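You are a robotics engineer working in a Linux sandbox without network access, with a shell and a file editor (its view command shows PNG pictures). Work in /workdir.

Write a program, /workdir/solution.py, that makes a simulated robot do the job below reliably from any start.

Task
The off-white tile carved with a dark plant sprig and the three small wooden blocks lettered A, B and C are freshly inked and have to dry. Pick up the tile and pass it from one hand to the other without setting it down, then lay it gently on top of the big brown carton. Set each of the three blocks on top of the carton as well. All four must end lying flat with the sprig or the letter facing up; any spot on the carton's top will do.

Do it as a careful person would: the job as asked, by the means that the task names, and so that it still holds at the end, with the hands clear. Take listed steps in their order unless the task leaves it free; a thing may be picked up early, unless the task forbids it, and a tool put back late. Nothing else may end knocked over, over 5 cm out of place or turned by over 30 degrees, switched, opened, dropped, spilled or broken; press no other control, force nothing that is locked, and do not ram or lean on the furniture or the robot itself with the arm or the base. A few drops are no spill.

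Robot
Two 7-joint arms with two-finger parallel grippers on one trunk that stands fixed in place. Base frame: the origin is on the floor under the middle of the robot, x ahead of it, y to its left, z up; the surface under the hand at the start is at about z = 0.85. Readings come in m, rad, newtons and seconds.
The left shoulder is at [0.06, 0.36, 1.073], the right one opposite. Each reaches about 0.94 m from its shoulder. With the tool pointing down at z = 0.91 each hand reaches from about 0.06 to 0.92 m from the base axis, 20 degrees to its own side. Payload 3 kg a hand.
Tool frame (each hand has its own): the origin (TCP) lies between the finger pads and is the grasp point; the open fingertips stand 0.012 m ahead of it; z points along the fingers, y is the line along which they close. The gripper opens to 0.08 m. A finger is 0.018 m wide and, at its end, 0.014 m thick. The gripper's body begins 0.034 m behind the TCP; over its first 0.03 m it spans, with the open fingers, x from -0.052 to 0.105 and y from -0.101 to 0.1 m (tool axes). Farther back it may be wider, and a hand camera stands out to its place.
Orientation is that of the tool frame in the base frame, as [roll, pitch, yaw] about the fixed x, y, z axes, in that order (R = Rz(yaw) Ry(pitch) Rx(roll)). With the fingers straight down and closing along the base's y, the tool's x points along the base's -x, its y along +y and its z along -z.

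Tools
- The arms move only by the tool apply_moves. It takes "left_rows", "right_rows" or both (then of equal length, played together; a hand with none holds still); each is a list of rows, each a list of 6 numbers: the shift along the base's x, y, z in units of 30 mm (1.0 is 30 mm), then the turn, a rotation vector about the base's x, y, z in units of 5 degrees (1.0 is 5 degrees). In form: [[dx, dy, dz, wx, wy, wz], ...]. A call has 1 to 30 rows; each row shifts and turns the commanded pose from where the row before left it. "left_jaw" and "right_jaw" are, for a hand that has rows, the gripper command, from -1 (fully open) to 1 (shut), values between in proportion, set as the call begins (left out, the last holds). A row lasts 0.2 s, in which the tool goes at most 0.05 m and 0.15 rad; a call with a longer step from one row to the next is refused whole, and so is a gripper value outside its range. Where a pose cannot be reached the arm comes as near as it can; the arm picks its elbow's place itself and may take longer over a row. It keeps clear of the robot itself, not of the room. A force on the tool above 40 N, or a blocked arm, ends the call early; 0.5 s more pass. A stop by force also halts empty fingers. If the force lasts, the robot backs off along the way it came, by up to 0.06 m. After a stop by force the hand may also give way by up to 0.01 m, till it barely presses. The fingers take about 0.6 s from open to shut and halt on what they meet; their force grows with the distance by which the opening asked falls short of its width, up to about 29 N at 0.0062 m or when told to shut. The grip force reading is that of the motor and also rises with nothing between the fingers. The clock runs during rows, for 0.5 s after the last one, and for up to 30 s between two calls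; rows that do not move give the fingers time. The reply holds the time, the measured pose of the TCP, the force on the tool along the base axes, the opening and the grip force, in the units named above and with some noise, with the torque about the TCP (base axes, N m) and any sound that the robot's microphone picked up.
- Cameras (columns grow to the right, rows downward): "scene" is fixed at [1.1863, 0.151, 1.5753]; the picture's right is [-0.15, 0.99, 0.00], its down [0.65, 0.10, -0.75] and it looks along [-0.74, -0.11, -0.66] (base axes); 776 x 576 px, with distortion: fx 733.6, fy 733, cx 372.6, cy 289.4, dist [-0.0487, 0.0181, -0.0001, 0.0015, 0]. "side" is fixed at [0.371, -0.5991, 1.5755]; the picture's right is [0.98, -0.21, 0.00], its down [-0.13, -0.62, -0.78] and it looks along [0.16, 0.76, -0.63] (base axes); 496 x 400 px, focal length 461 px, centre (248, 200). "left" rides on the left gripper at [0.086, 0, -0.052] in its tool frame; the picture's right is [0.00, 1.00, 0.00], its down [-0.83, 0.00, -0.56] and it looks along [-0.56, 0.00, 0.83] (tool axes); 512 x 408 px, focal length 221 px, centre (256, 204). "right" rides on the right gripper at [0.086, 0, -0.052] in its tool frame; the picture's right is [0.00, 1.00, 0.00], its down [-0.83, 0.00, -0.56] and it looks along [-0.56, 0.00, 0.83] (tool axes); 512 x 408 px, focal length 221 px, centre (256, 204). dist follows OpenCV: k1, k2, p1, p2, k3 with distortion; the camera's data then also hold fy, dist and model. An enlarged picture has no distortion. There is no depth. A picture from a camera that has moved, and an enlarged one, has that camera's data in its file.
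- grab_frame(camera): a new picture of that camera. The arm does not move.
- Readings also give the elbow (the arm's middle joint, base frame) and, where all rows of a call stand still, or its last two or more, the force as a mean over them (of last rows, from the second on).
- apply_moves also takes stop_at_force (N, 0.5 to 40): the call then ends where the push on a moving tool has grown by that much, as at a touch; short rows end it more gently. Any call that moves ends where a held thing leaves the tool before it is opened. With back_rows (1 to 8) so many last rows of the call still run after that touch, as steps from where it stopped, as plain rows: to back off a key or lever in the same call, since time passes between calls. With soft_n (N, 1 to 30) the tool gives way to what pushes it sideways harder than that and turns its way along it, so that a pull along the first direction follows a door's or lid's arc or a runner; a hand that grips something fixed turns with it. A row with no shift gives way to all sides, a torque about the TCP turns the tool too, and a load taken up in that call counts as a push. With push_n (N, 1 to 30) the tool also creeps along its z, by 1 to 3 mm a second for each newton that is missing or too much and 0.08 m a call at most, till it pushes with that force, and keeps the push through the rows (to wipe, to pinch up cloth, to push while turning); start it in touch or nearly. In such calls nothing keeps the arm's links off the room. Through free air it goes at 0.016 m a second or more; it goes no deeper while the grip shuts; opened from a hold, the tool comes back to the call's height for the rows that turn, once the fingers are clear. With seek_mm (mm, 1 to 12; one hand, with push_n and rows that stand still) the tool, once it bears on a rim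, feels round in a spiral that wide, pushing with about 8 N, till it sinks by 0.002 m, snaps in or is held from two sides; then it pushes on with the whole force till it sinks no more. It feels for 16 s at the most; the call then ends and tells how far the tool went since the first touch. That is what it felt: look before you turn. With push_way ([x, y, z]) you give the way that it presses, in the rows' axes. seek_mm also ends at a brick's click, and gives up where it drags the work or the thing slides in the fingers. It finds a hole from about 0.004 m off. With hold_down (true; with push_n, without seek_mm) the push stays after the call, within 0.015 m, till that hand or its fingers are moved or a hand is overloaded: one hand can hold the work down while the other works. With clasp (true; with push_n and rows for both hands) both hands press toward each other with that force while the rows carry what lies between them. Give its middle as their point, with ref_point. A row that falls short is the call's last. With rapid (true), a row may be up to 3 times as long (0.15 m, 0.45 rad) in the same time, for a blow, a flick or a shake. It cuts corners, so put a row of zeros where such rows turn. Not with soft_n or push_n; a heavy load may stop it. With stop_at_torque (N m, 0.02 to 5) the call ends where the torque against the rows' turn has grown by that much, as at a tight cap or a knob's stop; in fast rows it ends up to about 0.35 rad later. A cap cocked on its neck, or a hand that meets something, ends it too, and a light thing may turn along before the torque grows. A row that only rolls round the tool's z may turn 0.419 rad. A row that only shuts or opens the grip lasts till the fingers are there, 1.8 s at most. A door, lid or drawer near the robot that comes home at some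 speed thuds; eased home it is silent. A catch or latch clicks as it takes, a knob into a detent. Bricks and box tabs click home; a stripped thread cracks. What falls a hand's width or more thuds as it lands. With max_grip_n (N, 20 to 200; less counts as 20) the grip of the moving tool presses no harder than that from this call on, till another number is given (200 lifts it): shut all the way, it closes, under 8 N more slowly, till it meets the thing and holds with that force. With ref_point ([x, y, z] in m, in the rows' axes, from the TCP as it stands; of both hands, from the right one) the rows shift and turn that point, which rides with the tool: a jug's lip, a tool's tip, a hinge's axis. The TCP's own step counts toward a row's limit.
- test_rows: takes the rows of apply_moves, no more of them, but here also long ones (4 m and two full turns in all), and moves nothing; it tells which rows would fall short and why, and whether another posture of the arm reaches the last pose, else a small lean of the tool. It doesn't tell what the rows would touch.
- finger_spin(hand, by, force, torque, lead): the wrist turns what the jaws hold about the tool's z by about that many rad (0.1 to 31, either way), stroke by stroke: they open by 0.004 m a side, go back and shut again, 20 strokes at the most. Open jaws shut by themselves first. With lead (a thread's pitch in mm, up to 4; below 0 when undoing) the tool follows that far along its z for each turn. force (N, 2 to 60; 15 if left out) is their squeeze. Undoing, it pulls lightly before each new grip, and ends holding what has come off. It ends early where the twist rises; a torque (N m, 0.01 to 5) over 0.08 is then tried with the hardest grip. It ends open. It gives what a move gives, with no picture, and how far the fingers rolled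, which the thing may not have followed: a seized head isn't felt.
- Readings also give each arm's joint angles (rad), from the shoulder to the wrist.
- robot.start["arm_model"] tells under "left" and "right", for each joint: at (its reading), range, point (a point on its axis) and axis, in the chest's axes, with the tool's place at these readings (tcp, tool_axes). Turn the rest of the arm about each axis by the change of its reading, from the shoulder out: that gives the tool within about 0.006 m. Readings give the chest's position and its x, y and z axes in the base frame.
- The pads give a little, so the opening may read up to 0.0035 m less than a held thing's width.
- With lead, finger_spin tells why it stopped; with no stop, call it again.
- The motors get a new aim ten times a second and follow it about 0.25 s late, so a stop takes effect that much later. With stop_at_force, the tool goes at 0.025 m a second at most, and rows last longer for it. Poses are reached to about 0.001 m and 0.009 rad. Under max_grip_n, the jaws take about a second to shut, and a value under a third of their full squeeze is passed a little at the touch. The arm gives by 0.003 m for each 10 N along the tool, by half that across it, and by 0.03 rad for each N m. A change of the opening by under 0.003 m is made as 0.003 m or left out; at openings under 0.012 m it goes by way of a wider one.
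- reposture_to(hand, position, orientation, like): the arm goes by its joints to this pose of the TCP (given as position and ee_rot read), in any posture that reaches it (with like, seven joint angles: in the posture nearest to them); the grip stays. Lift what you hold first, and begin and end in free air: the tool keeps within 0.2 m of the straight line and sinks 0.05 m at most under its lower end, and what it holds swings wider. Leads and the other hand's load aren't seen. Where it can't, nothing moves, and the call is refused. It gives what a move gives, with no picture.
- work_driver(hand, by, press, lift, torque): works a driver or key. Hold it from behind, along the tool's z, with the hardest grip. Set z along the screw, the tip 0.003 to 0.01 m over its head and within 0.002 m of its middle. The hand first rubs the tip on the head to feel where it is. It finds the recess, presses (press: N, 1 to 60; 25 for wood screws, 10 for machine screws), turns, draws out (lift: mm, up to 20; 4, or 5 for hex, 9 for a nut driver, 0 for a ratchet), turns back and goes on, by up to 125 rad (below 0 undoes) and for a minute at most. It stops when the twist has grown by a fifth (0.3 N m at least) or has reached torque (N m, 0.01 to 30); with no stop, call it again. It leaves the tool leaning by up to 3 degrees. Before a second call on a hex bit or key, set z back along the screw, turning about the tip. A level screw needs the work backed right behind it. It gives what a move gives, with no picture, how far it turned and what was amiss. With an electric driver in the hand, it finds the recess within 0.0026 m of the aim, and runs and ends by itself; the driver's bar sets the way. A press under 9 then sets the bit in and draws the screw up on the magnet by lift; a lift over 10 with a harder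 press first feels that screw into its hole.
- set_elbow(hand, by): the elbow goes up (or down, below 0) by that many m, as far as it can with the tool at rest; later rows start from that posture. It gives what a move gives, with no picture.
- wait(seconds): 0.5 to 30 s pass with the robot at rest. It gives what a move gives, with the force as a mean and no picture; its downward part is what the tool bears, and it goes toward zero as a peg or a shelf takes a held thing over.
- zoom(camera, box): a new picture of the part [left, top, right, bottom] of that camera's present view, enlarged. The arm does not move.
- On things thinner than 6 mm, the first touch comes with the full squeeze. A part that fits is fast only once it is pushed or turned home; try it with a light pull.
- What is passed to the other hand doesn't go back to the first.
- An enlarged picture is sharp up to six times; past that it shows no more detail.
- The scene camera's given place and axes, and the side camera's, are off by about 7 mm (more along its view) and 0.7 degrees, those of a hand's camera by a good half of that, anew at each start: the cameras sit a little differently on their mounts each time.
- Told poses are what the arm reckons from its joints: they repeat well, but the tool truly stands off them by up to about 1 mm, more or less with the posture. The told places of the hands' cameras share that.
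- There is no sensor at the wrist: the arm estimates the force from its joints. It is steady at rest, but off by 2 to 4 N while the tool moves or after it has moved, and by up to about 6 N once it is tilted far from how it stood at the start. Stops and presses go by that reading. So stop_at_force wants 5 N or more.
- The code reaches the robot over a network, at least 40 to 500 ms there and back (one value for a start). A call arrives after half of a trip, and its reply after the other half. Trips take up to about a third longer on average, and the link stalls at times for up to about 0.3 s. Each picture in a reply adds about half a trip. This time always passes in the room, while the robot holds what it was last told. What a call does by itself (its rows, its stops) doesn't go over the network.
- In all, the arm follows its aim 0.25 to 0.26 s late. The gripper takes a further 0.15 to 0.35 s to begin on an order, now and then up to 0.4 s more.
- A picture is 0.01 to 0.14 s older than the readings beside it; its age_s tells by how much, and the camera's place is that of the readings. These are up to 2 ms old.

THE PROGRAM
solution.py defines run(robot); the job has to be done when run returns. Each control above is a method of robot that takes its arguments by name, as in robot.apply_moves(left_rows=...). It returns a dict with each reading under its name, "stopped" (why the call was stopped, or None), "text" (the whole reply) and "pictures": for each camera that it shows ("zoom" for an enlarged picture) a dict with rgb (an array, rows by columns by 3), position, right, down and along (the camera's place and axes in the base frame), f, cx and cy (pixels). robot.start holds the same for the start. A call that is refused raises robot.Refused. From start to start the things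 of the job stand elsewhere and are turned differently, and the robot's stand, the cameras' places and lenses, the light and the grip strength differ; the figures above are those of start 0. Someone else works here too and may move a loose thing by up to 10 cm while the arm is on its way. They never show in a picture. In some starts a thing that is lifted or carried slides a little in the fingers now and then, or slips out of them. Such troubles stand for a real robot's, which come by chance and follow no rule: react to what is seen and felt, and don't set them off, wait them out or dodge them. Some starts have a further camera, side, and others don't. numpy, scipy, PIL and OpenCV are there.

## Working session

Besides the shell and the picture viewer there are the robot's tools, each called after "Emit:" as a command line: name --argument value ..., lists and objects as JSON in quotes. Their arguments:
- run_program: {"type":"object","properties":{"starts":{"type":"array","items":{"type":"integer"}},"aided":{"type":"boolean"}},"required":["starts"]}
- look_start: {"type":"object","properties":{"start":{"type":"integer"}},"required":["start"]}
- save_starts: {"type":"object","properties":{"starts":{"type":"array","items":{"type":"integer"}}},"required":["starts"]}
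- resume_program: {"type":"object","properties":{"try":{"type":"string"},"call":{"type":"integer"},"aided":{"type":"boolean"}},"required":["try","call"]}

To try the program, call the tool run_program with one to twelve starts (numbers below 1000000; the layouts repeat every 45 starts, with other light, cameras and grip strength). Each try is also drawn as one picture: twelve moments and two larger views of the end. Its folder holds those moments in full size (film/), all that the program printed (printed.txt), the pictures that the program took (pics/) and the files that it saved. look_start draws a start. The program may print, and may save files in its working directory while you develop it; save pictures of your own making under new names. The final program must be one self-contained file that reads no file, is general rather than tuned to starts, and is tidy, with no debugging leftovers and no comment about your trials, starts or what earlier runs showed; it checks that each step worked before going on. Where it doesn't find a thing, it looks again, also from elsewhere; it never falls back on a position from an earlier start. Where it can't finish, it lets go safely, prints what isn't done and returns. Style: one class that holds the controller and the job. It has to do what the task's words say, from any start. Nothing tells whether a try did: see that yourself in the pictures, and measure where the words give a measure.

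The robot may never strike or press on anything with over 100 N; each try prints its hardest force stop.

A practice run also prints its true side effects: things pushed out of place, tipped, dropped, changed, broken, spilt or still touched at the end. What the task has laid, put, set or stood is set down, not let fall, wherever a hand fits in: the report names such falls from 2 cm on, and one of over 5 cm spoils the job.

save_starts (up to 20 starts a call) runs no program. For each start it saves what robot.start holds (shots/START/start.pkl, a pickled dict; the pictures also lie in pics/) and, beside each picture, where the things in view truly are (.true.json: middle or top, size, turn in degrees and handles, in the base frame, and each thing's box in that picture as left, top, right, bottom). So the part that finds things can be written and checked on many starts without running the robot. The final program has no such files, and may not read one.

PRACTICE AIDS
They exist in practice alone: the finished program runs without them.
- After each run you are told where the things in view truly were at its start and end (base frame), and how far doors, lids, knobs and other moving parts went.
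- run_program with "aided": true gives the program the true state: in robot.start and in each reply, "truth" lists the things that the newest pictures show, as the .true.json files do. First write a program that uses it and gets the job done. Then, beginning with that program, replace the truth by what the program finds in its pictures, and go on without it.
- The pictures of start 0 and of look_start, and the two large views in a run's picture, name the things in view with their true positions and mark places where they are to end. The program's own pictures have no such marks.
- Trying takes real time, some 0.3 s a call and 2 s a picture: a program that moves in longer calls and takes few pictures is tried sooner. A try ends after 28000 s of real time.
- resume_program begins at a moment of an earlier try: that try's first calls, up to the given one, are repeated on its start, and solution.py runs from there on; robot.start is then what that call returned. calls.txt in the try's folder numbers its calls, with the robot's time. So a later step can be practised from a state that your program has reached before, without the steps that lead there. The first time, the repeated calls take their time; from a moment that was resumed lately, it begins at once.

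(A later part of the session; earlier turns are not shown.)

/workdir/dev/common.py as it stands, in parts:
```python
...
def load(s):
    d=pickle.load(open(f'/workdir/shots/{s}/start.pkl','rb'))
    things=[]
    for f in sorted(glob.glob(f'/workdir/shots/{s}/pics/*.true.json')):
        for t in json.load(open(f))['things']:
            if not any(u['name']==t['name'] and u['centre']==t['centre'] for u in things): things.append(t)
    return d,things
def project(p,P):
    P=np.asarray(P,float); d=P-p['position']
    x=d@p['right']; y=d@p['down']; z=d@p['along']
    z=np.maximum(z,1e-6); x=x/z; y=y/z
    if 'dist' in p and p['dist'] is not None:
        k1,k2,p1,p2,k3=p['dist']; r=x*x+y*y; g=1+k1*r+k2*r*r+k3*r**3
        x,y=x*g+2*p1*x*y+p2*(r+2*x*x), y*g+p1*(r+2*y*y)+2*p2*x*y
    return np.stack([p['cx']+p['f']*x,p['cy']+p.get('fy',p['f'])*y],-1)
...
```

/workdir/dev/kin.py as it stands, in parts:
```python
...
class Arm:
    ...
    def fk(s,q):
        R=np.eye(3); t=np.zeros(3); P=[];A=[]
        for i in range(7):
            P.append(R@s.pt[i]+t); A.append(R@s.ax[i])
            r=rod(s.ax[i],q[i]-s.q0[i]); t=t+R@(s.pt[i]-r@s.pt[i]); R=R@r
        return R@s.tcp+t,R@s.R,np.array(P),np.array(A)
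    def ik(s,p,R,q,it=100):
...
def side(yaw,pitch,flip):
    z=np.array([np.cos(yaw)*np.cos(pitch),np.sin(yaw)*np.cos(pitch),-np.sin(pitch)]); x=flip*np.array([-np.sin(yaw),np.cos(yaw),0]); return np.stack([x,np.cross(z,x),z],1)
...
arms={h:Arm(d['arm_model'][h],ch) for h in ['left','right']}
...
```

```bash
cd /workdir/runs/004_start0; ls -R . | head -60; cat calls.txt; grep -v -E "^(left_|chest|right_wrist|right_grip)" printed.txt | cut -c1-330 | sed -e "s/\['stopped.*'pictures'\]//" | head -120
```

```text
.:
calls.txt
film
film.png
pics
printed.txt
solution.py

./film:
00_0s.png
01_0s.png
02_4s.png
03_4s.png
04_10s.png
05_10s.png
06_12s.png
07_12s.png
08_23s.png
09_23s.png
10_24s.png
11_24s.png

./pics:
000_left.json
000_left.png
000_right.json
000_right.png
000_scene.json
000_scene.png
000_side.json
000_side.png
003_zoom.json
003_zoom.png
004_zoom.json
004_zoom.png
005_scene.json
005_scene.png
011_scene.json
011_scene.png
1 1.6 s apply_moves
2 3.2 s apply_moves
3 3.4 s zoom
4 3.5 s zoom
5 3.7 s grab_frame
6 6.4 s apply_moves
7 6.5 s test_rows
8 10.3 s apply_moves
9 11.9 s apply_moves
10 12.1 s grab_frame
11 13.2 s apply_moves
12 14.2 s apply_moves
13 16.1 s apply_moves
14 22.6 s reposture_to
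15 23.7 s wait
['Refused', 'start'] /workdir/runs/004_start0
--- 1.19 ['stopped', 'text', 'time', 'left_position', 'left_ee_rot', 'left_ft_force', 'left_wrist_torque', 'left_grip_width', 'left_gripper_force', 'left_joint angles', 'left_elbow', 'right_position', 'right_ee_rot', 'right_ft_force', 'right_wrist_torque', 'right_grip_width', 'right_gripper_force', 'right_joint angles', 'right_e
time: 1.6
right_position: [0.5504, -0.1625, 1.2182]
right_ee_rot: [-3.142, 0.0, 3.14]
right_ft_force: [-0.9, 1.0, -0.9]
right_joint angles: [0.288, -0.105, 0.089, 1.812, 0.01, 1.433, 0.375]
right_elbow: [0.1051, -0.339, 1.3959]
left joints allow a turn about the tool's z of: [4.189, -1.745]
--- 1.03 ['stopped', 'text', 'time', 'left_position', 'left_ee_rot', 'left_ft_force', 'left_wrist_torque', 'left_grip_width', 'left_gripper_force', 'left_joint angles', 'left_elbow', 'right_position', 'right_ee_rot', 'right_ft_force', 'right_wrist_torque', 'right_grip_width', 'right_gripper_force', 'right_joint angles', 'right_e
time: 3.2
right_position: [0.5506, -0.1626, 1.2181]
right_ee_rot: [-3.142, 0.0, 3.14]
right_ft_force: [-0.7, 0.6, -1.4]
right_joint angles: [0.288, -0.105, 0.089, 1.813, 0.01, 1.433, 0.375]
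right_elbow: [0.1051, -0.339, 1.3959]
left joints allow a turn about the tool's z of: [4.363, -2.094]
--- 0.46  ['zoom']
2.00 times; it has an f, cx and cy of its own
{'position': array([0.3136, 0.0801, 1.0321]), 'right': array([1.9e-03, 1.0e+00, 4.0e-04]), 'down': array([ 0.8284, -0.0017,  0.5602]), 'along': array([ 5.602e-01, -7.000e-04, -8.284e-01]), 'f': 441.4, 'cx': 256.0, 'cy': 328.0, 'age_s': 0.051, 'rgb': (408, 512, 3)}
--- 0.5  ['zoom']
1.00 times; it has an f, cx and cy of its own
{'position': array([0.3135, 0.0808, 1.032 ]), 'right': array([ 7.0e-04,  1.0e+00, -7.8e-03]), 'down': array([0.8279, 0.0038, 0.5608]), 'along': array([ 0.5608, -0.0068, -0.8279]), 'f': 220.7, 'cx': 256.0, 'cy': 204.0, 'age_s': 0.042, 'rgb': (408, 512, 3)}
--- 0.91  ['scene']
taken
--- 1.48 ['stopped', 'text', 'time', 'left_position', 'left_ee_rot', 'left_ft_force', 'left_wrist_torque', 'left_grip_width', 'left_gripper_force', 'left_joint angles', 'left_elbow', 'right_position', 'right_ee_rot', 'right_ft_force', 'right_wrist_torque', 'right_grip_width', 'right_gripper_force', 'right_joint angles', 'right_e
time: 6.4
right_position: [0.5507, -0.1627, 1.218]
right_ee_rot: [-3.142, 0.0, 3.14]
right_ft_force: [0.0, 0.8, -1.4]
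right_joint angles: [0.288, -0.105, 0.089, 1.813, 0.01, 1.433, 0.377]
right_elbow: [0.1051, -0.339, 1.3959]
left joints allow a turn about the tool's z of: [4.712, -3.316]
--- 0.32  []
right hand would fall short: row 13, 14, 15 (row 13: joint 2, 7 at its end (1 is at the shoulder); short by 0.01 m and 0.052 rad; another posture of the arm reaches the last pose)
--- 2.13 ['stopped', 'text', 'time', 'left_position', 'left_ee_rot', 'left_ft_force', 'left_wrist_torque', 'left_grip_width', 'left_gripper_force', 'left_joint angles', 'left_elbow', 'right_position', 'right_ee_rot', 'right_ft_force', 'right_wrist_torque', 'right_grip_width', 'right_gripper_force', 'right_joint angles', 'right_e
time: 10.3
right_position: [0.2397, 0.0809, 1.0501]
right_ee_rot: [-1.571, 0.007, -1.574]
right_ft_force: [-1.7, 5.4, -0.8]
right_joint angles: [0.471, 0.138, 1.19, 2.463, -1.573, 1.726, 0.956]
right_elbow: [0.0909, -0.258, 1.382]
right joints allow a turn about the tool's z of: [1.047, -4.538]
--- 1.27 ['stopped', 'text', 'time', 'left_position', 'left_ee_rot', 'left_ft_force', 'left_wrist_torque', 'left_grip_width', 'left_gripper_force', 'left_joint angles', 'left_elbow', 'right_position', 'right_ee_rot', 'right_ft_force', 'right_wrist_torque', 'right_grip_width', 'right_gripper_force', 'right_joint angles', 'right_e
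time: 11.9
right_position: [0.2403, 0.0791, 0.8559]
right_ee_rot: [-1.565, -0.002, -1.567]
right_ft_force: [-2.8, 5.3, -0.2]
right_joint angles: [0.827, 0.812, 0.796, 2.32, -1.834, 2.075, 1.278]
right_elbow: [0.1989, -0.1221, 1.2491]
right joints allow a turn about the tool's z of: [1.396, -4.887]
--- 0.84 ['stopped', 'text', 'time', 'left_position', 'left_ee_rot', 'left_ft_force', 'left_wrist_torque', 'left_grip_width', 'left_gripper_force', 'left_joint angles', 'left_elbow', 'right_position', 'right_ee_rot', 'right_ft_force', 'right_wrist_torque', 'right_grip_width', 'right_gripper_force', 'right_joint angles', 'right_e
time: 13.2
right_position: [0.2402, 0.1598, 0.8557]
right_ee_rot: [-1.578, -0.005, -1.579]
right_ft_force: [-2.5, 5.1, -1.2]
right_joint angles: [0.915, 0.909, 0.761, 2.066, -1.899, 2.058, 1.122]
right_elbow: [0.1901, -0.099, 1.22]
right joints allow a turn about the tool's z of: [1.396, -4.712]
--- 0.75 ['stopped', 'text', 'time', 'left_position', 'left_ee_rot', 'left_ft_force', 'left_wrist_torque', 'left_grip_width', 'left_gripper_force', 'left_joint angles', 'left_elbow', 'right_position', 'right_ee_rot', 'right_ft_force', 'right_wrist_torque', 'right_grip_width', 'right_gripper_force', 'right_joint angles', 'right_e
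time: 14.2
right_position: [0.2399, 0.2204, 0.856]
right_ee_rot: [-1.569, -0.002, -1.569]
right_ft_force: [-2.1, 4.9, 0.7]
right_joint angles: [1.005, 0.986, 0.71, 1.862, -1.957, 2.028, 1.016]
right_elbow: [0.174, -0.0799, 1.1948]
right joints allow a turn about the tool's z of: [0.524, -0.873]
--- 1.12 ['stopped', 'text', 'time', 'left_position', 'left_ee_rot', 'left_ft_force', 'left_wrist_torque', 'left_grip_width', 'left_gripper_force', 'left_joint angles', 'left_elbow', 'right_position', 'right_ee_rot', 'right_ft_force', 'right_wrist_torque', 'right_grip_width', 'right_gripper_force', 'right_joint angles', 'right_e
time: 16.1
right_position: [0.2394, 0.0803, 1.0499]
right_ee_rot: [-1.571, 0.003, -1.564]
right_ft_force: [-2.1, 5.2, -0.9]
right_joint angles: [0.504, 0.113, 1.152, 2.47, -1.571, 1.698, 0.953]
right_elbow: [0.0841, -0.2611, 1.383]
right joints allow a turn about the tool's z of: [1.047, -4.538]
--- 4.06 ['stopped', 'text', 'time', 'left_position', 'left_ee_rot', 'left_ft_force', 'left_wrist_torque', 'left_grip_width', 'left_gripper_force', 'left_joint angles', 'left_elbow', 'right_position', 'right_ee_rot', 'right_ft_force', 'right_wrist_torque', 'right_grip_width', 'right_gripper_force', 'right_joint angles', 'right_e
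time: 22.6
right_position: [0.4502, -0.0002, 1.0999]
right_ee_rot: [-1.569, -0.004, 0.002]
right_ft_force: [0.3, 4.9, 1.7]
right_joint angles: [2.091, -1.518, -1.47, 2.635, 0.22, -0.016, -3.252]
right_elbow: [0.2879, -0.5929, 1.0978]
--- 1.06 ['stopped', 'text', 'time', 'left_position', 'left_ee_rot', 'left_ft_force', 'left_mean force', 'left_wrist_torque', 'left_grip_width', 'left_gripper_force', 'left_joint angles', 'left_elbow', 'right_position', 'right_ee_rot', 'right_ft_force', 'right_mean force', 'right_wrist_torque', 'right_grip_width', 'right_gripper
time: 23.7
right_position: [0.4503, -0.0004, 1.1]
right_ee_rot: [-1.571, -0.004, 0.002]
right_ft_force: [0.5, 4.8, 1.7]
right_mean force: [0.39, 4.8, 1.76]
right_joint angles: [2.091, -1.517, -1.468, 2.635, 0.22, -0.016, -3.25]
right_elbow: [0.2879, -0.593, 1.0988]
```

View /workdir/runs/004_start0/film.png

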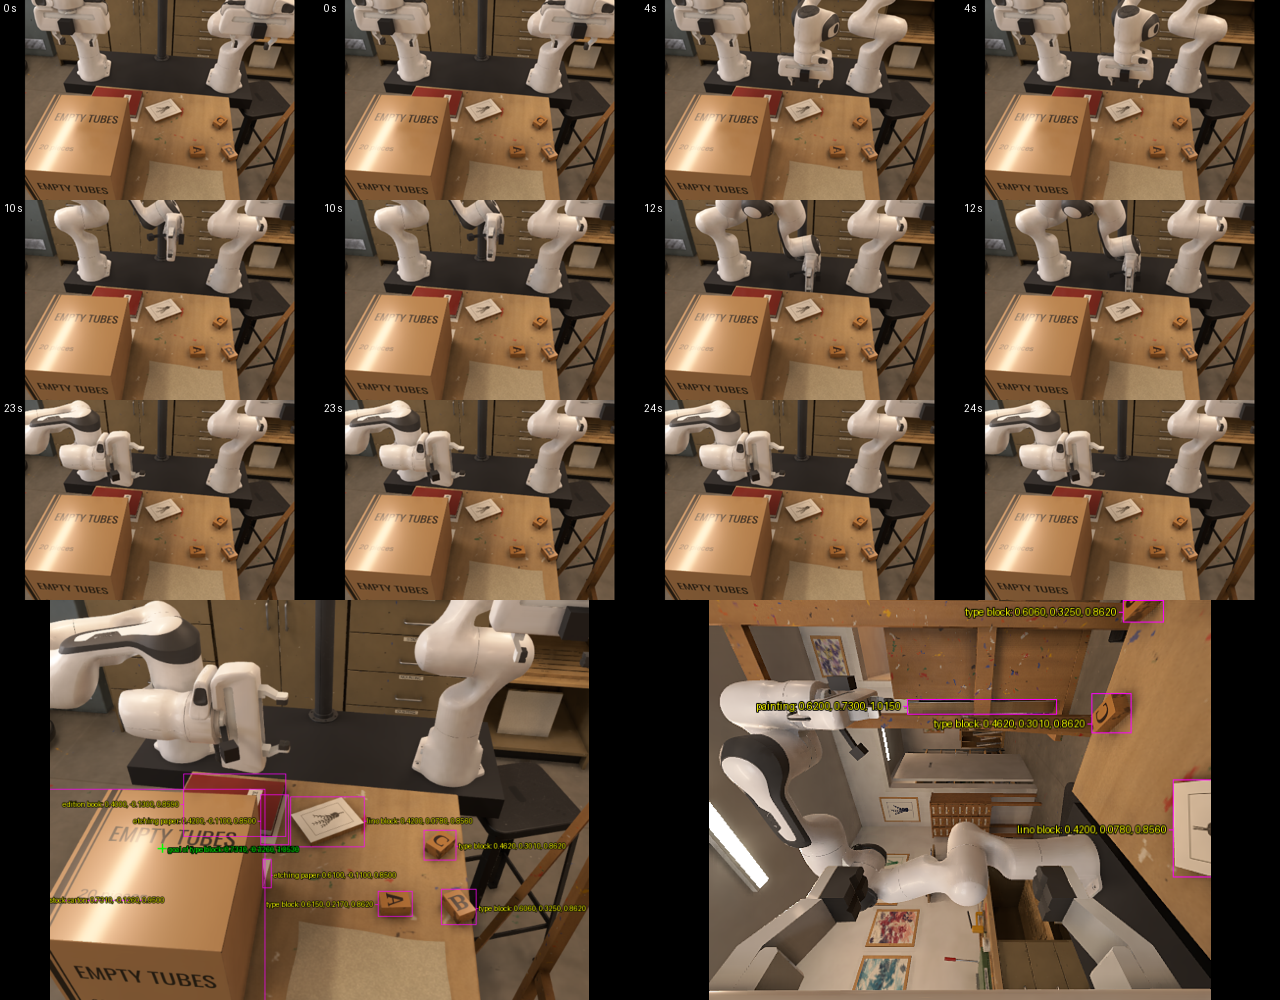

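```bash
cd /workdir/runs/004_start0; python3 -c "
import cv2,numpy as np
a=cv2.imread('pics/003_zoom.png');b=cv2.imread('pics/004_zoom.png');c=cv2.imread('pics/011_scene.png')
c=cv2.resize(c,(550,408))
cv2.imwrite('/workdir/dev/o.png',np.hstack([a,b,c]))"
```

```text
(no output)
```

View /workdir/dev/o.png

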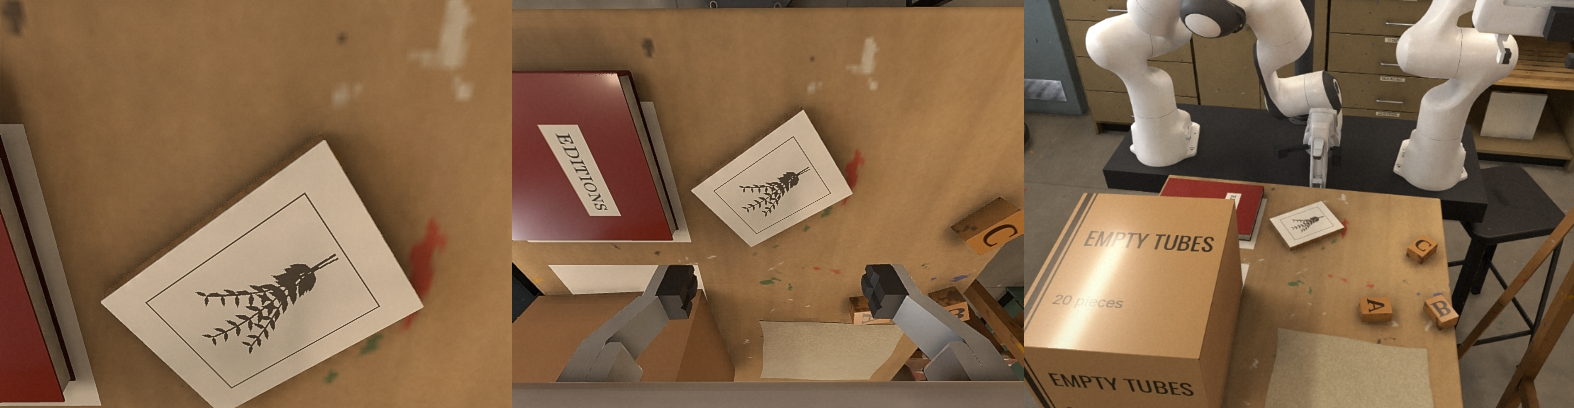

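```bash
cd /workdir/dev; cat > t1.py <<'E'
from kin import *
np.set_printoptions(precision=3,suppress=True,linewidth=200)
def down(yaw,tilt=0): return (Rot.from_euler('z',yaw)*Rot.from_euler('y',tilt)).as_matrix()@np.diag([-1,1,-1])
def follow(a,q,p,R):
    p0,R0,_,_=a.fk(q); w=Rot.from_matrix(R@R0.T).as_rotvec(); n=40
    for i in range(1,n+1):
        q=a.ik(p0+(np.array(p)-p0)*i/n,Rot.from_rotvec(w*i/n).as_matrix()@R0,q)
    return q
a=arms['right']; q=a.q0
for p,real in [([0.24,0.08,1.05],[0.471, 0.138, 1.19, 2.463, -1.573, 1.726, 0.956]),([0.24,0.08,0.856],[0.827, 0.812, 0.796, 2.32, -1.834, 2.075, 1.278]),([0.24,0.16,0.856],[0.915, 0.909, 0.761, 2.066, -1.899, 2.058, 1.122]),([0.24,0.22,0.856],[1.005, 0.986, 0.71, 1.862, -1.957, 2.028, 1.016]),([0.24,0.08,1.05],[0.504, 0.113, 1.152, 2.47, -1.571, 1.698, 0.953])]:
    q=follow(a,q,p,side(0,0,-1)); print(q,np.array(real), a.fk(np.array(real))[0]); q=np.array(real)
E
python3 t1.py; grep "left_joint" ../runs/004_start0/printed.txt | head -4 | cut -c1-100
```

```text
[ 0.482  0.126  1.175  2.467 -1.571  1.714  0.95 ] [ 0.471  0.138  1.19   2.463 -1.573  1.726  0.956] [0.239 0.081 1.05 ]
[ 0.822  0.813  0.801  2.318 -1.833  2.075  1.276] [ 0.827  0.812  0.796  2.32  -1.834  2.075  1.278] [0.24  0.079 0.855]
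[ 0.917  0.908  0.756  2.071 -1.905  2.059  1.129] [ 0.915  0.909  0.761  2.066 -1.899  2.058  1.122] [0.24  0.161 0.856]
[ 0.993  0.994  0.724  1.863 -1.964  2.037  1.014] [ 1.005  0.986  0.71   1.862 -1.957  2.028  1.016] [0.24  0.221 0.856]
[ 0.538  0.111  1.117  2.467 -1.563  1.7    0.95 ] [ 0.504  0.113  1.152  2.47  -1.571  1.698  0.953] [0.24  0.081 1.05 ]
--- 1.19 ['stopped', 'text', 'time', 'left_position', 'left_ee_rot', 'left_ft_force', 'left_wrist_to
left_joint angles: [0.178, -0.339, 0.267, 2.175, 0.206, 1.576, 0.391]
--- 1.03 ['stopped', 'text', 'time', 'left_position', 'left_ee_rot', 'left_ft_force', 'left_wrist_to
left_joint angles: [0.225, -0.208, 0.468, 2.536, 0.129, 0.799, 0.59]
```

```bash
cd /workdir; cat > dev/exp.py <<'E'
import numpy as np, time, pickle, os
from scipy.spatial.transform import Rotation as Rot
rad=np.radians
def down(yaw,tilt=0): return (Rot.from_euler('z',yaw)*Rot.from_euler('y',tilt)).as_matrix()@np.diag([-1,1,-1])
def side(yaw,pitch,flip):
    z=np.array([np.cos(yaw)*np.cos(pitch),np.sin(yaw)*np.cos(pitch),-np.sin(pitch)]); x=flip*np.array([-np.sin(yaw),np.cos(yaw),0]); return np.stack([x,np.cross(z,x),z],1)
class X:
    def __init__(s,robot): s.b=robot; s.r=robot.start
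    def pose(s,h): return np.array(s.r[h+'_position']), Rot.from_euler('xyz',s.r[h+'_ee_rot']).as_matrix()
    def rows(s,h,p,R,v=0.045,wv=0.14):
        p0,R0=s.pose(h); R=R0 if R is None else R; d=np.array(p)-p0; w=Rot.from_matrix(R@R0.T).as_rotvec()
        n=int(min(30,max(1,np.ceil(np.linalg.norm(d)/v),np.ceil(np.linalg.norm(w)/wv))))
        return [list(np.r_[d/n/0.03,w/n/np.radians(5)])]*n
    def show(s,h,tag=''):
        r=s.r; print(tag,h,'t',r['time'],r['stopped'],r[h+'_position'],r[h+'_ee_rot'],'F',r[h+'_ft_force'],'w',r[h+'_grip_width'],r[h+'_gripper_force'],r[h+'_joint angles'])
        extra=[l for l in r['text'].split('\n') if not l.startswith(('time','left','right','chest'))]
        if extra: print('      ',[e[:300] for e in extra])
    def go(s,h,p,R=None,v=0.045,wv=0.14,jaw=None,**k):
        if jaw is not None: k[h+'_jaw']=1-jaw/0.04
        s.r=s.b.apply_moves(**{h+'_rows':s.rows(h,p,R,v,wv)},**k); s.show(h,'go')
    def jaw(s,h,w,**k):
        s.r=s.b.apply_moves(**{h+'_rows':[[0]*6],h+'_jaw':1-w/0.04},**k); s.show(h,'jaw')
    def pic(s,c,names=('lino block',)):
        r=s.b.grab_frame(camera=c)
        if 'truth' in r: print('   truth',[(t['name'],t['centre'],t.get('yaw'),t.get('tilt')) for t in r['truth'] if t['name'] in names])
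        return r
E
cat dev/exp.py > solution.py; cat >> solution.py <<'E'
def run(robot):
    x=X(robot); print(type(robot.start['truth']))
    R=down(rad(-54))
    x.go('left',[0.42,0.078,0.90],R,jaw=0.064)
    x.pic('left')
    x.go('left',[0.42,0.078,0.865],R,v=0.004,stop_at_force=6)
    z=x.pose('left')[0][2]
    x.go('left',[0.327,0.10,z],down(0),v=0.008,wv=0.06,push_n=10)
    x.pic('scene')
    x.go('left',[0.327,0.10,0.95])
    x.pic('left')
    x.go('left',[0.45,0.35,1.2],jaw=0.08)
    S=side(0,0,-1)
    x.go('right',[0.22,0.10,1.05],S)
    x.go('right',[0.22,0.10,0.856],S,jaw=0.04)
    x.pic('right')
    x.go('right',[0.279,0.10,0.856],S,v=0.01)
    x.pic('right')
    x.jaw('right',0.0)
    x.pic('scene')
    x.go('right',[0.279,0.10,1.0],S,v=0.02)
    x.pic('scene'); x.pic('right')
    x.go('right',[0.40,0.10,1.05],side(rad(20),0,-1),v=0.02)
    x.pic('scene'); x.pic('left')
E
```

```text
(no output)
```

Emit:
run_program --starts '[0]' --aided true

```text
start 0: the program ran to its end; ended at 27 s after 21 calls; force stops 0; side effects: lino block is still touched; picture: runs/005_start0/film.png
truly, at the start (base frame, m): lino block middle [0.42, 0.078, 0.856], turned -144.0 degrees; stock carton middle [0.731, -0.126, 0.95], turned 94.0 degrees; type block middle [0.615, 0.217, 0.862], turned 10.0 degrees; type block middle [0.606, 0.325, 0.862], turned -59.0 degrees; type block middle [0.462, 0.301, 0.862], turned -128.0 degrees; etching paper middle [0.61, -0.11, 0.85], its own corners [[0.535, -0.205, 0.85], [0.685, -0.205, 0.85], [0.685, -0.015, 0.85], [0.535, -0.015, 0.85]], 100% lying open; edition book middle [0.4, -0.13, 0.859], turned 0.0 degrees; etching paper middle [0.42, -0.11, 0.85], its own corners [[0.345, -0.205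, 0.85], [0.495, -0.205, 0.85], [0.495, -0.015, 0.85], [0.345, -0.015, 0.85]], 100% lying open
truly, at the end (base frame, m): lino block middle [0.447, 0.115, 1.05], turned -73.0 degrees; stock carton middle [0.731, -0.126, 0.95], turned 94.0 degrees; type block middle [0.615, 0.217, 0.862], turned 10.0 degrees; type block middle [0.606, 0.325, 0.862], turned -59.0 degrees; type block middle [0.462, 0.301, 0.862], turned -128.0 degrees; etching paper middle [0.42, -0.11, 0.85], its own corners [[0.345, -0.205, 0.85], [0.495, -0.205, 0.85], [0.495, -0.015, 0.85], [0.345, -0.015, 0.85]], 100% lying open; edition book middle [0.4, -0.13, 0.859], turned 0.0 degrees; etching paper middle [0.61, -0.11, 0.85], its own corners [[0.535, -0.205, 0.85], [0.685, -0.205, 0.85], [0.685, -0.015, 0.85], [0.535, -0.015, 0.85]], 100% lying open; paper table etching paper drawer middle [0.62, 0.001, 0.753], slid to 0.0 (shut 0.0, open 0.381); press felt middle [0.792, 0.182, 0.851], its own corners [[0.666, 0.059, 0.851], [0.905, 0.055, 0.851], [0.912, 0.296, 0.851], [0.673, 0.301, 0.851]], 100% lying open
truly, parts that move: paper table etching paper drawer slides from 0 (shut) to 381 (open) mm: 0 at the start, 0 to 0 on the way, 0 at the end; paper table blotters drawer slides from 0 (shut) to 381 (open) mm: 0 at the start, 0 to 0 on the way, 0 at the end
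4, 0.5] w 0.064 0.0 [0.37, 0.037, 0.293, 2.538, -0.019, 0.572, -0.262]
   truth [('lino block', [0.42, 0.078, 0.856], -144.0, 0)]
go left t 4.9 stopped in row 8 (left hand): the force on the tool changed by as much as was asked; the commanded pose now lies on the row's line, as far along as the tool got [0.4205, 0.078, 0.8742] [3.142, 0.0, 2.203] F [-1.3, -1.1, 1.0] w 0.064 0.0 [0.37, 0.105, 0.286, 2.543, -0.059, 0.499, -0.234]
       ["stopped in row 8 (left hand): the force on the tool changed by as much as was asked; the commanded pose now lies on the row's line, as far along as the tool got"]
go left t 8.8 None [0.329, 0.0993, 0.8741] [3.141, 0.007, 3.133] F [3.0, 1.5, 9.9] w 0.064 0.0 [0.445, -0.105, 0.344, 2.81, 0.073, 0.426, 0.71]
   truth [('lino block', [0.328, 0.099, 0.856], -93.0, 0)]
go left t 10.0 None [0.3257, 0.1015, 0.9457] [-3.14, 0.005, 3.135] F [-0.1, -0.7, -0.3] w 0.064 0.0 [0.482, -0.346, 0.316, 2.787, 0.162, 0.684, 0.649]
   truth [('lino block', [0.328, 0.099, 0.856], -93.0, 0)]
go left t 12.6 None [0.4498, 0.3499, 1.201] [-3.138, 0.004, 3.135] F [-0.4, -0.7, -0.3] w 0.0799 0.1 [0.204, -0.545, -0.14, 2.265, -0.07, 1.41, 0.087]
go right t 16.3 None [0.2201, 0.1003, 1.0501] [-1.569, 0.002, -1.573] F [-2.1, 4.9, -0.1] w 0.0799 0.1 [0.576, 0.243, 1.148, 2.395, -1.59, 1.834, 0.941]
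go right t 18.0 None [0.2197, 0.0988, 0.8558] [-1.569, 0.005, -1.567] F [-3.2, 5.7, -1.1] w 0.04 0.1 [0.897, 0.834, 0.785, 2.253, -1.803, 2.084, 1.264]
   truth [('lino block', [0.328, 0.099, 0.856], -93.0, 0)]
go right t 20.1 None [0.2776, 0.1009, 0.8554] [-1.574, -0.007, -1.567] F [-9.3, 5.2, 0.6] w 0.0398 0.0 [0.826, 0.785, 0.721, 2.265, -1.895, 1.981, 1.215]
   truth [('lino block', [0.328, 0.099, 0.856], -93.0, 0)]
jaw right t 21.6 None [0.2776, 0.1009, 0.8557] [-1.578, -0.007, -1.571] F [-9.9, 6.7, 0.1] w 0.0118 29.1 [0.822, 0.784, 0.723, 2.264, -1.89, 1.977, 1.215]
   truth [('lino block', [0.328, 0.1, 0.856], -93.0, 0)]
go right t 24.1 None [0.2822, 0.0998, 1.0002] [-1.567, 0.004, -1.573] F [-3.7, 7.7, -1.0] w 0.0118 29.3 [0.621, 0.361, 0.946, 2.395, -1.752, 1.806, 1.018]
   truth [('lino block', [0.332, 0.099, 1.001], -93.0, 0)]
   truth [('lino block', [0.332, 0.099, 1.001], -93.0, 0)]
go right t 26.5 None [0.3988, 0.0997, 1.0494] [-1.574, -0.005, -1.224] F [-2.3, 6.7, -0.7] w 0.0118 29.2 [0.33, 0.03, 0.817, 2.484, -2.241, 1.154, 1.065]
   truth [('lino block', [0.447, 0.115, 1.05], -73.0, 0)]
   truth [('lino block', [0.447, 0.115, 1.05], -73.0, 0)]
```

```bash
cd /workdir; cat > dev/sheet.py <<'E'
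import sys,glob,cv2,numpy as np
d=sys.argv[1]; pats=sys.argv[2:] or ['*']
fs=sorted(f for p in pats for f in glob.glob(f'{d}/pics/{p}.png') if '/000_' not in f)
ims=[]
for f in fs:
    im=cv2.resize(cv2.imread(f),(480,376),interpolation=cv2.INTER_AREA); cv2.putText(im,f.split('/')[-1][:-4],(4,18),0,0.6,(0,255,255),2); ims.append(im)
n=min(4,len(ims))
while len(ims)%n: ims.append(np.zeros_like(ims[0]))
cv2.imwrite('/workdir/dev/o.png',np.vstack([np.hstack(ims[i:i+n]) for i in range(0,len(ims),n)]))
E
python3 dev/sheet.py runs/005_start0
```

```text
(no output)
```

View /workdir/dev/o.png

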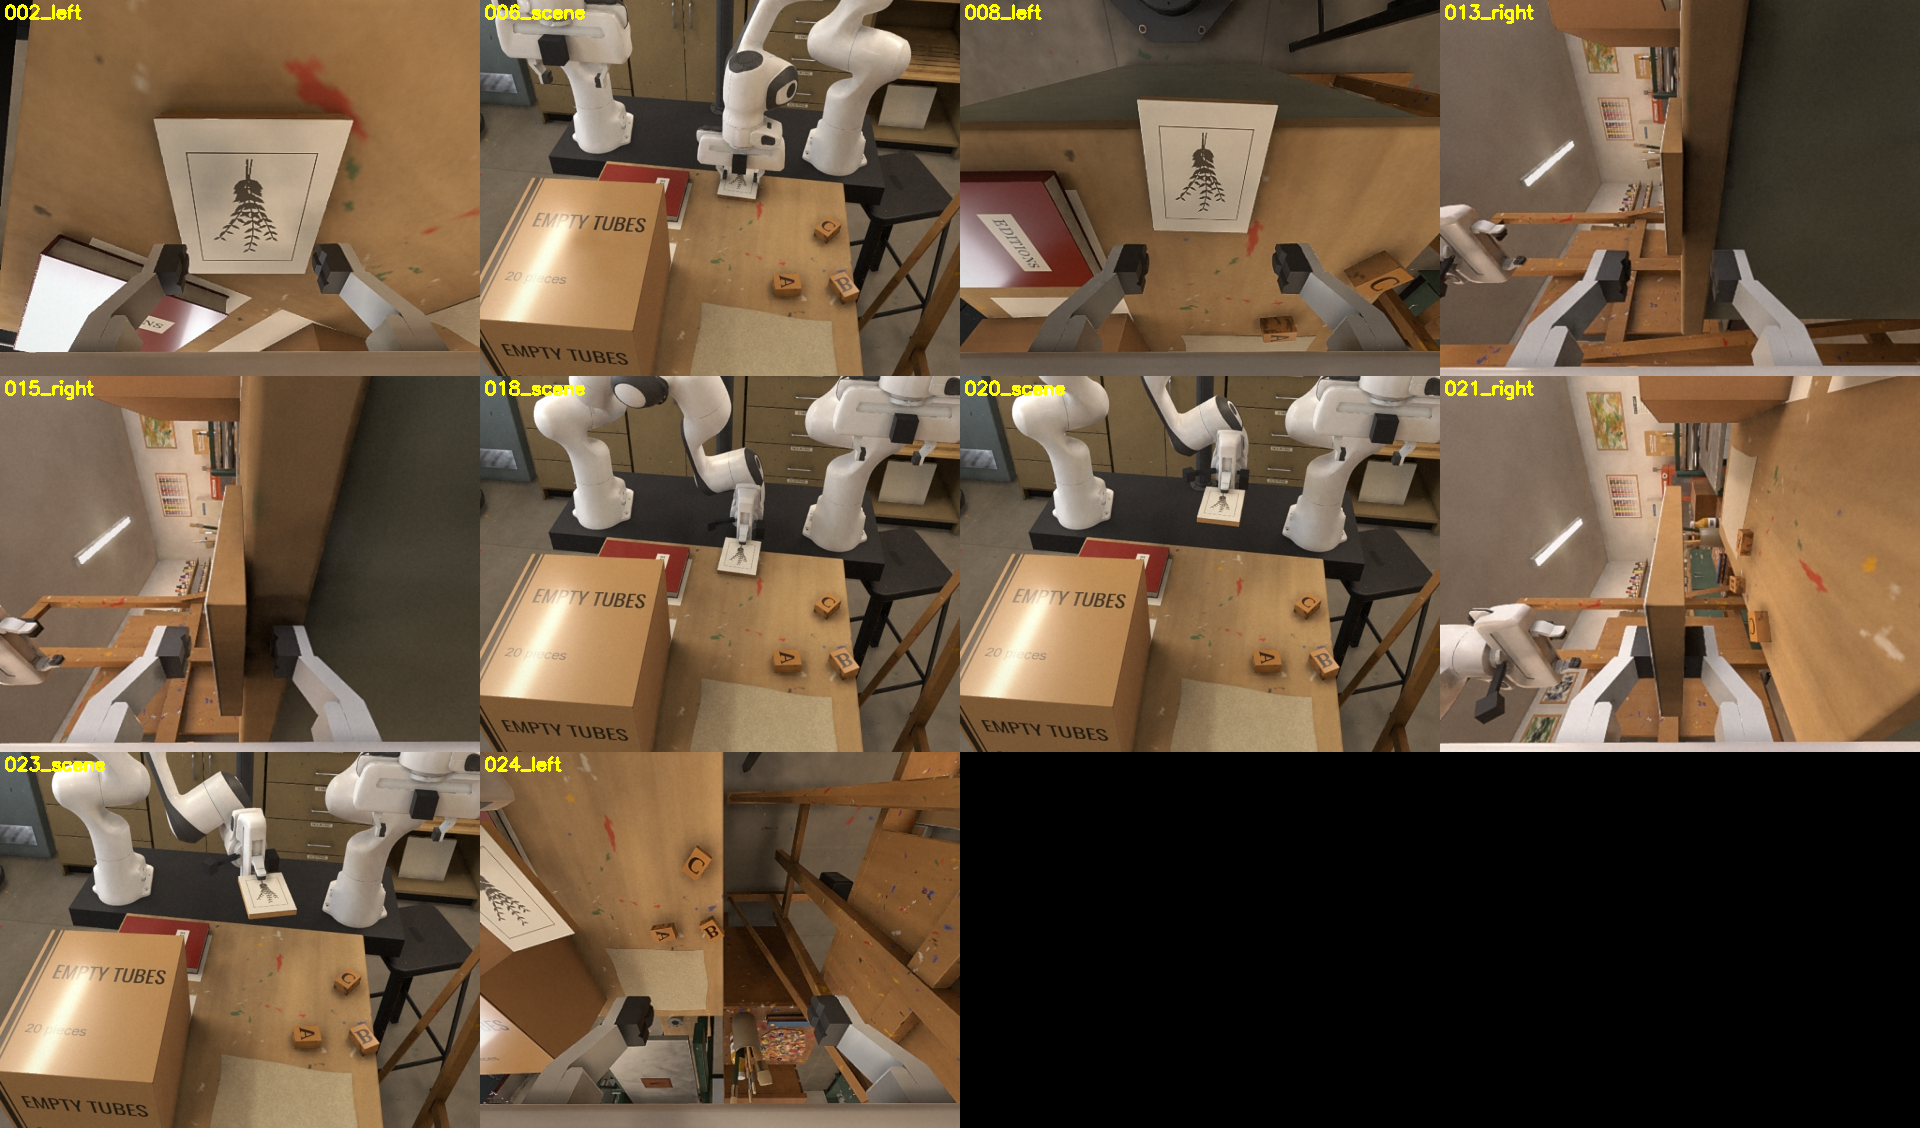

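```bash
cd /workdir/dev; python3 -c "
from common import *
ims=[]
for s in [9,35,7,39]:
    d,T=load(s); p=d['pictures']['scene']; im=p['rgb'].copy()
    for y,col in [(0.45,(0,255,255)),(0.55,(255,0,255))]:
        P=np.array([[0.62,y,z] for z in np.arange(0.85,1.6,0.1)])
        for u in project(p,P): cv2.circle(im,tuple(int(v) for v in u),3,col,-1)
    ims.append(cv2.resize(im,(776,576)))
cv2.imwrite('o.png',np.vstack([np.hstack(ims[:2]),np.hstack(ims[2:])])[...,::-1])
"
```

```text
(no output)
```

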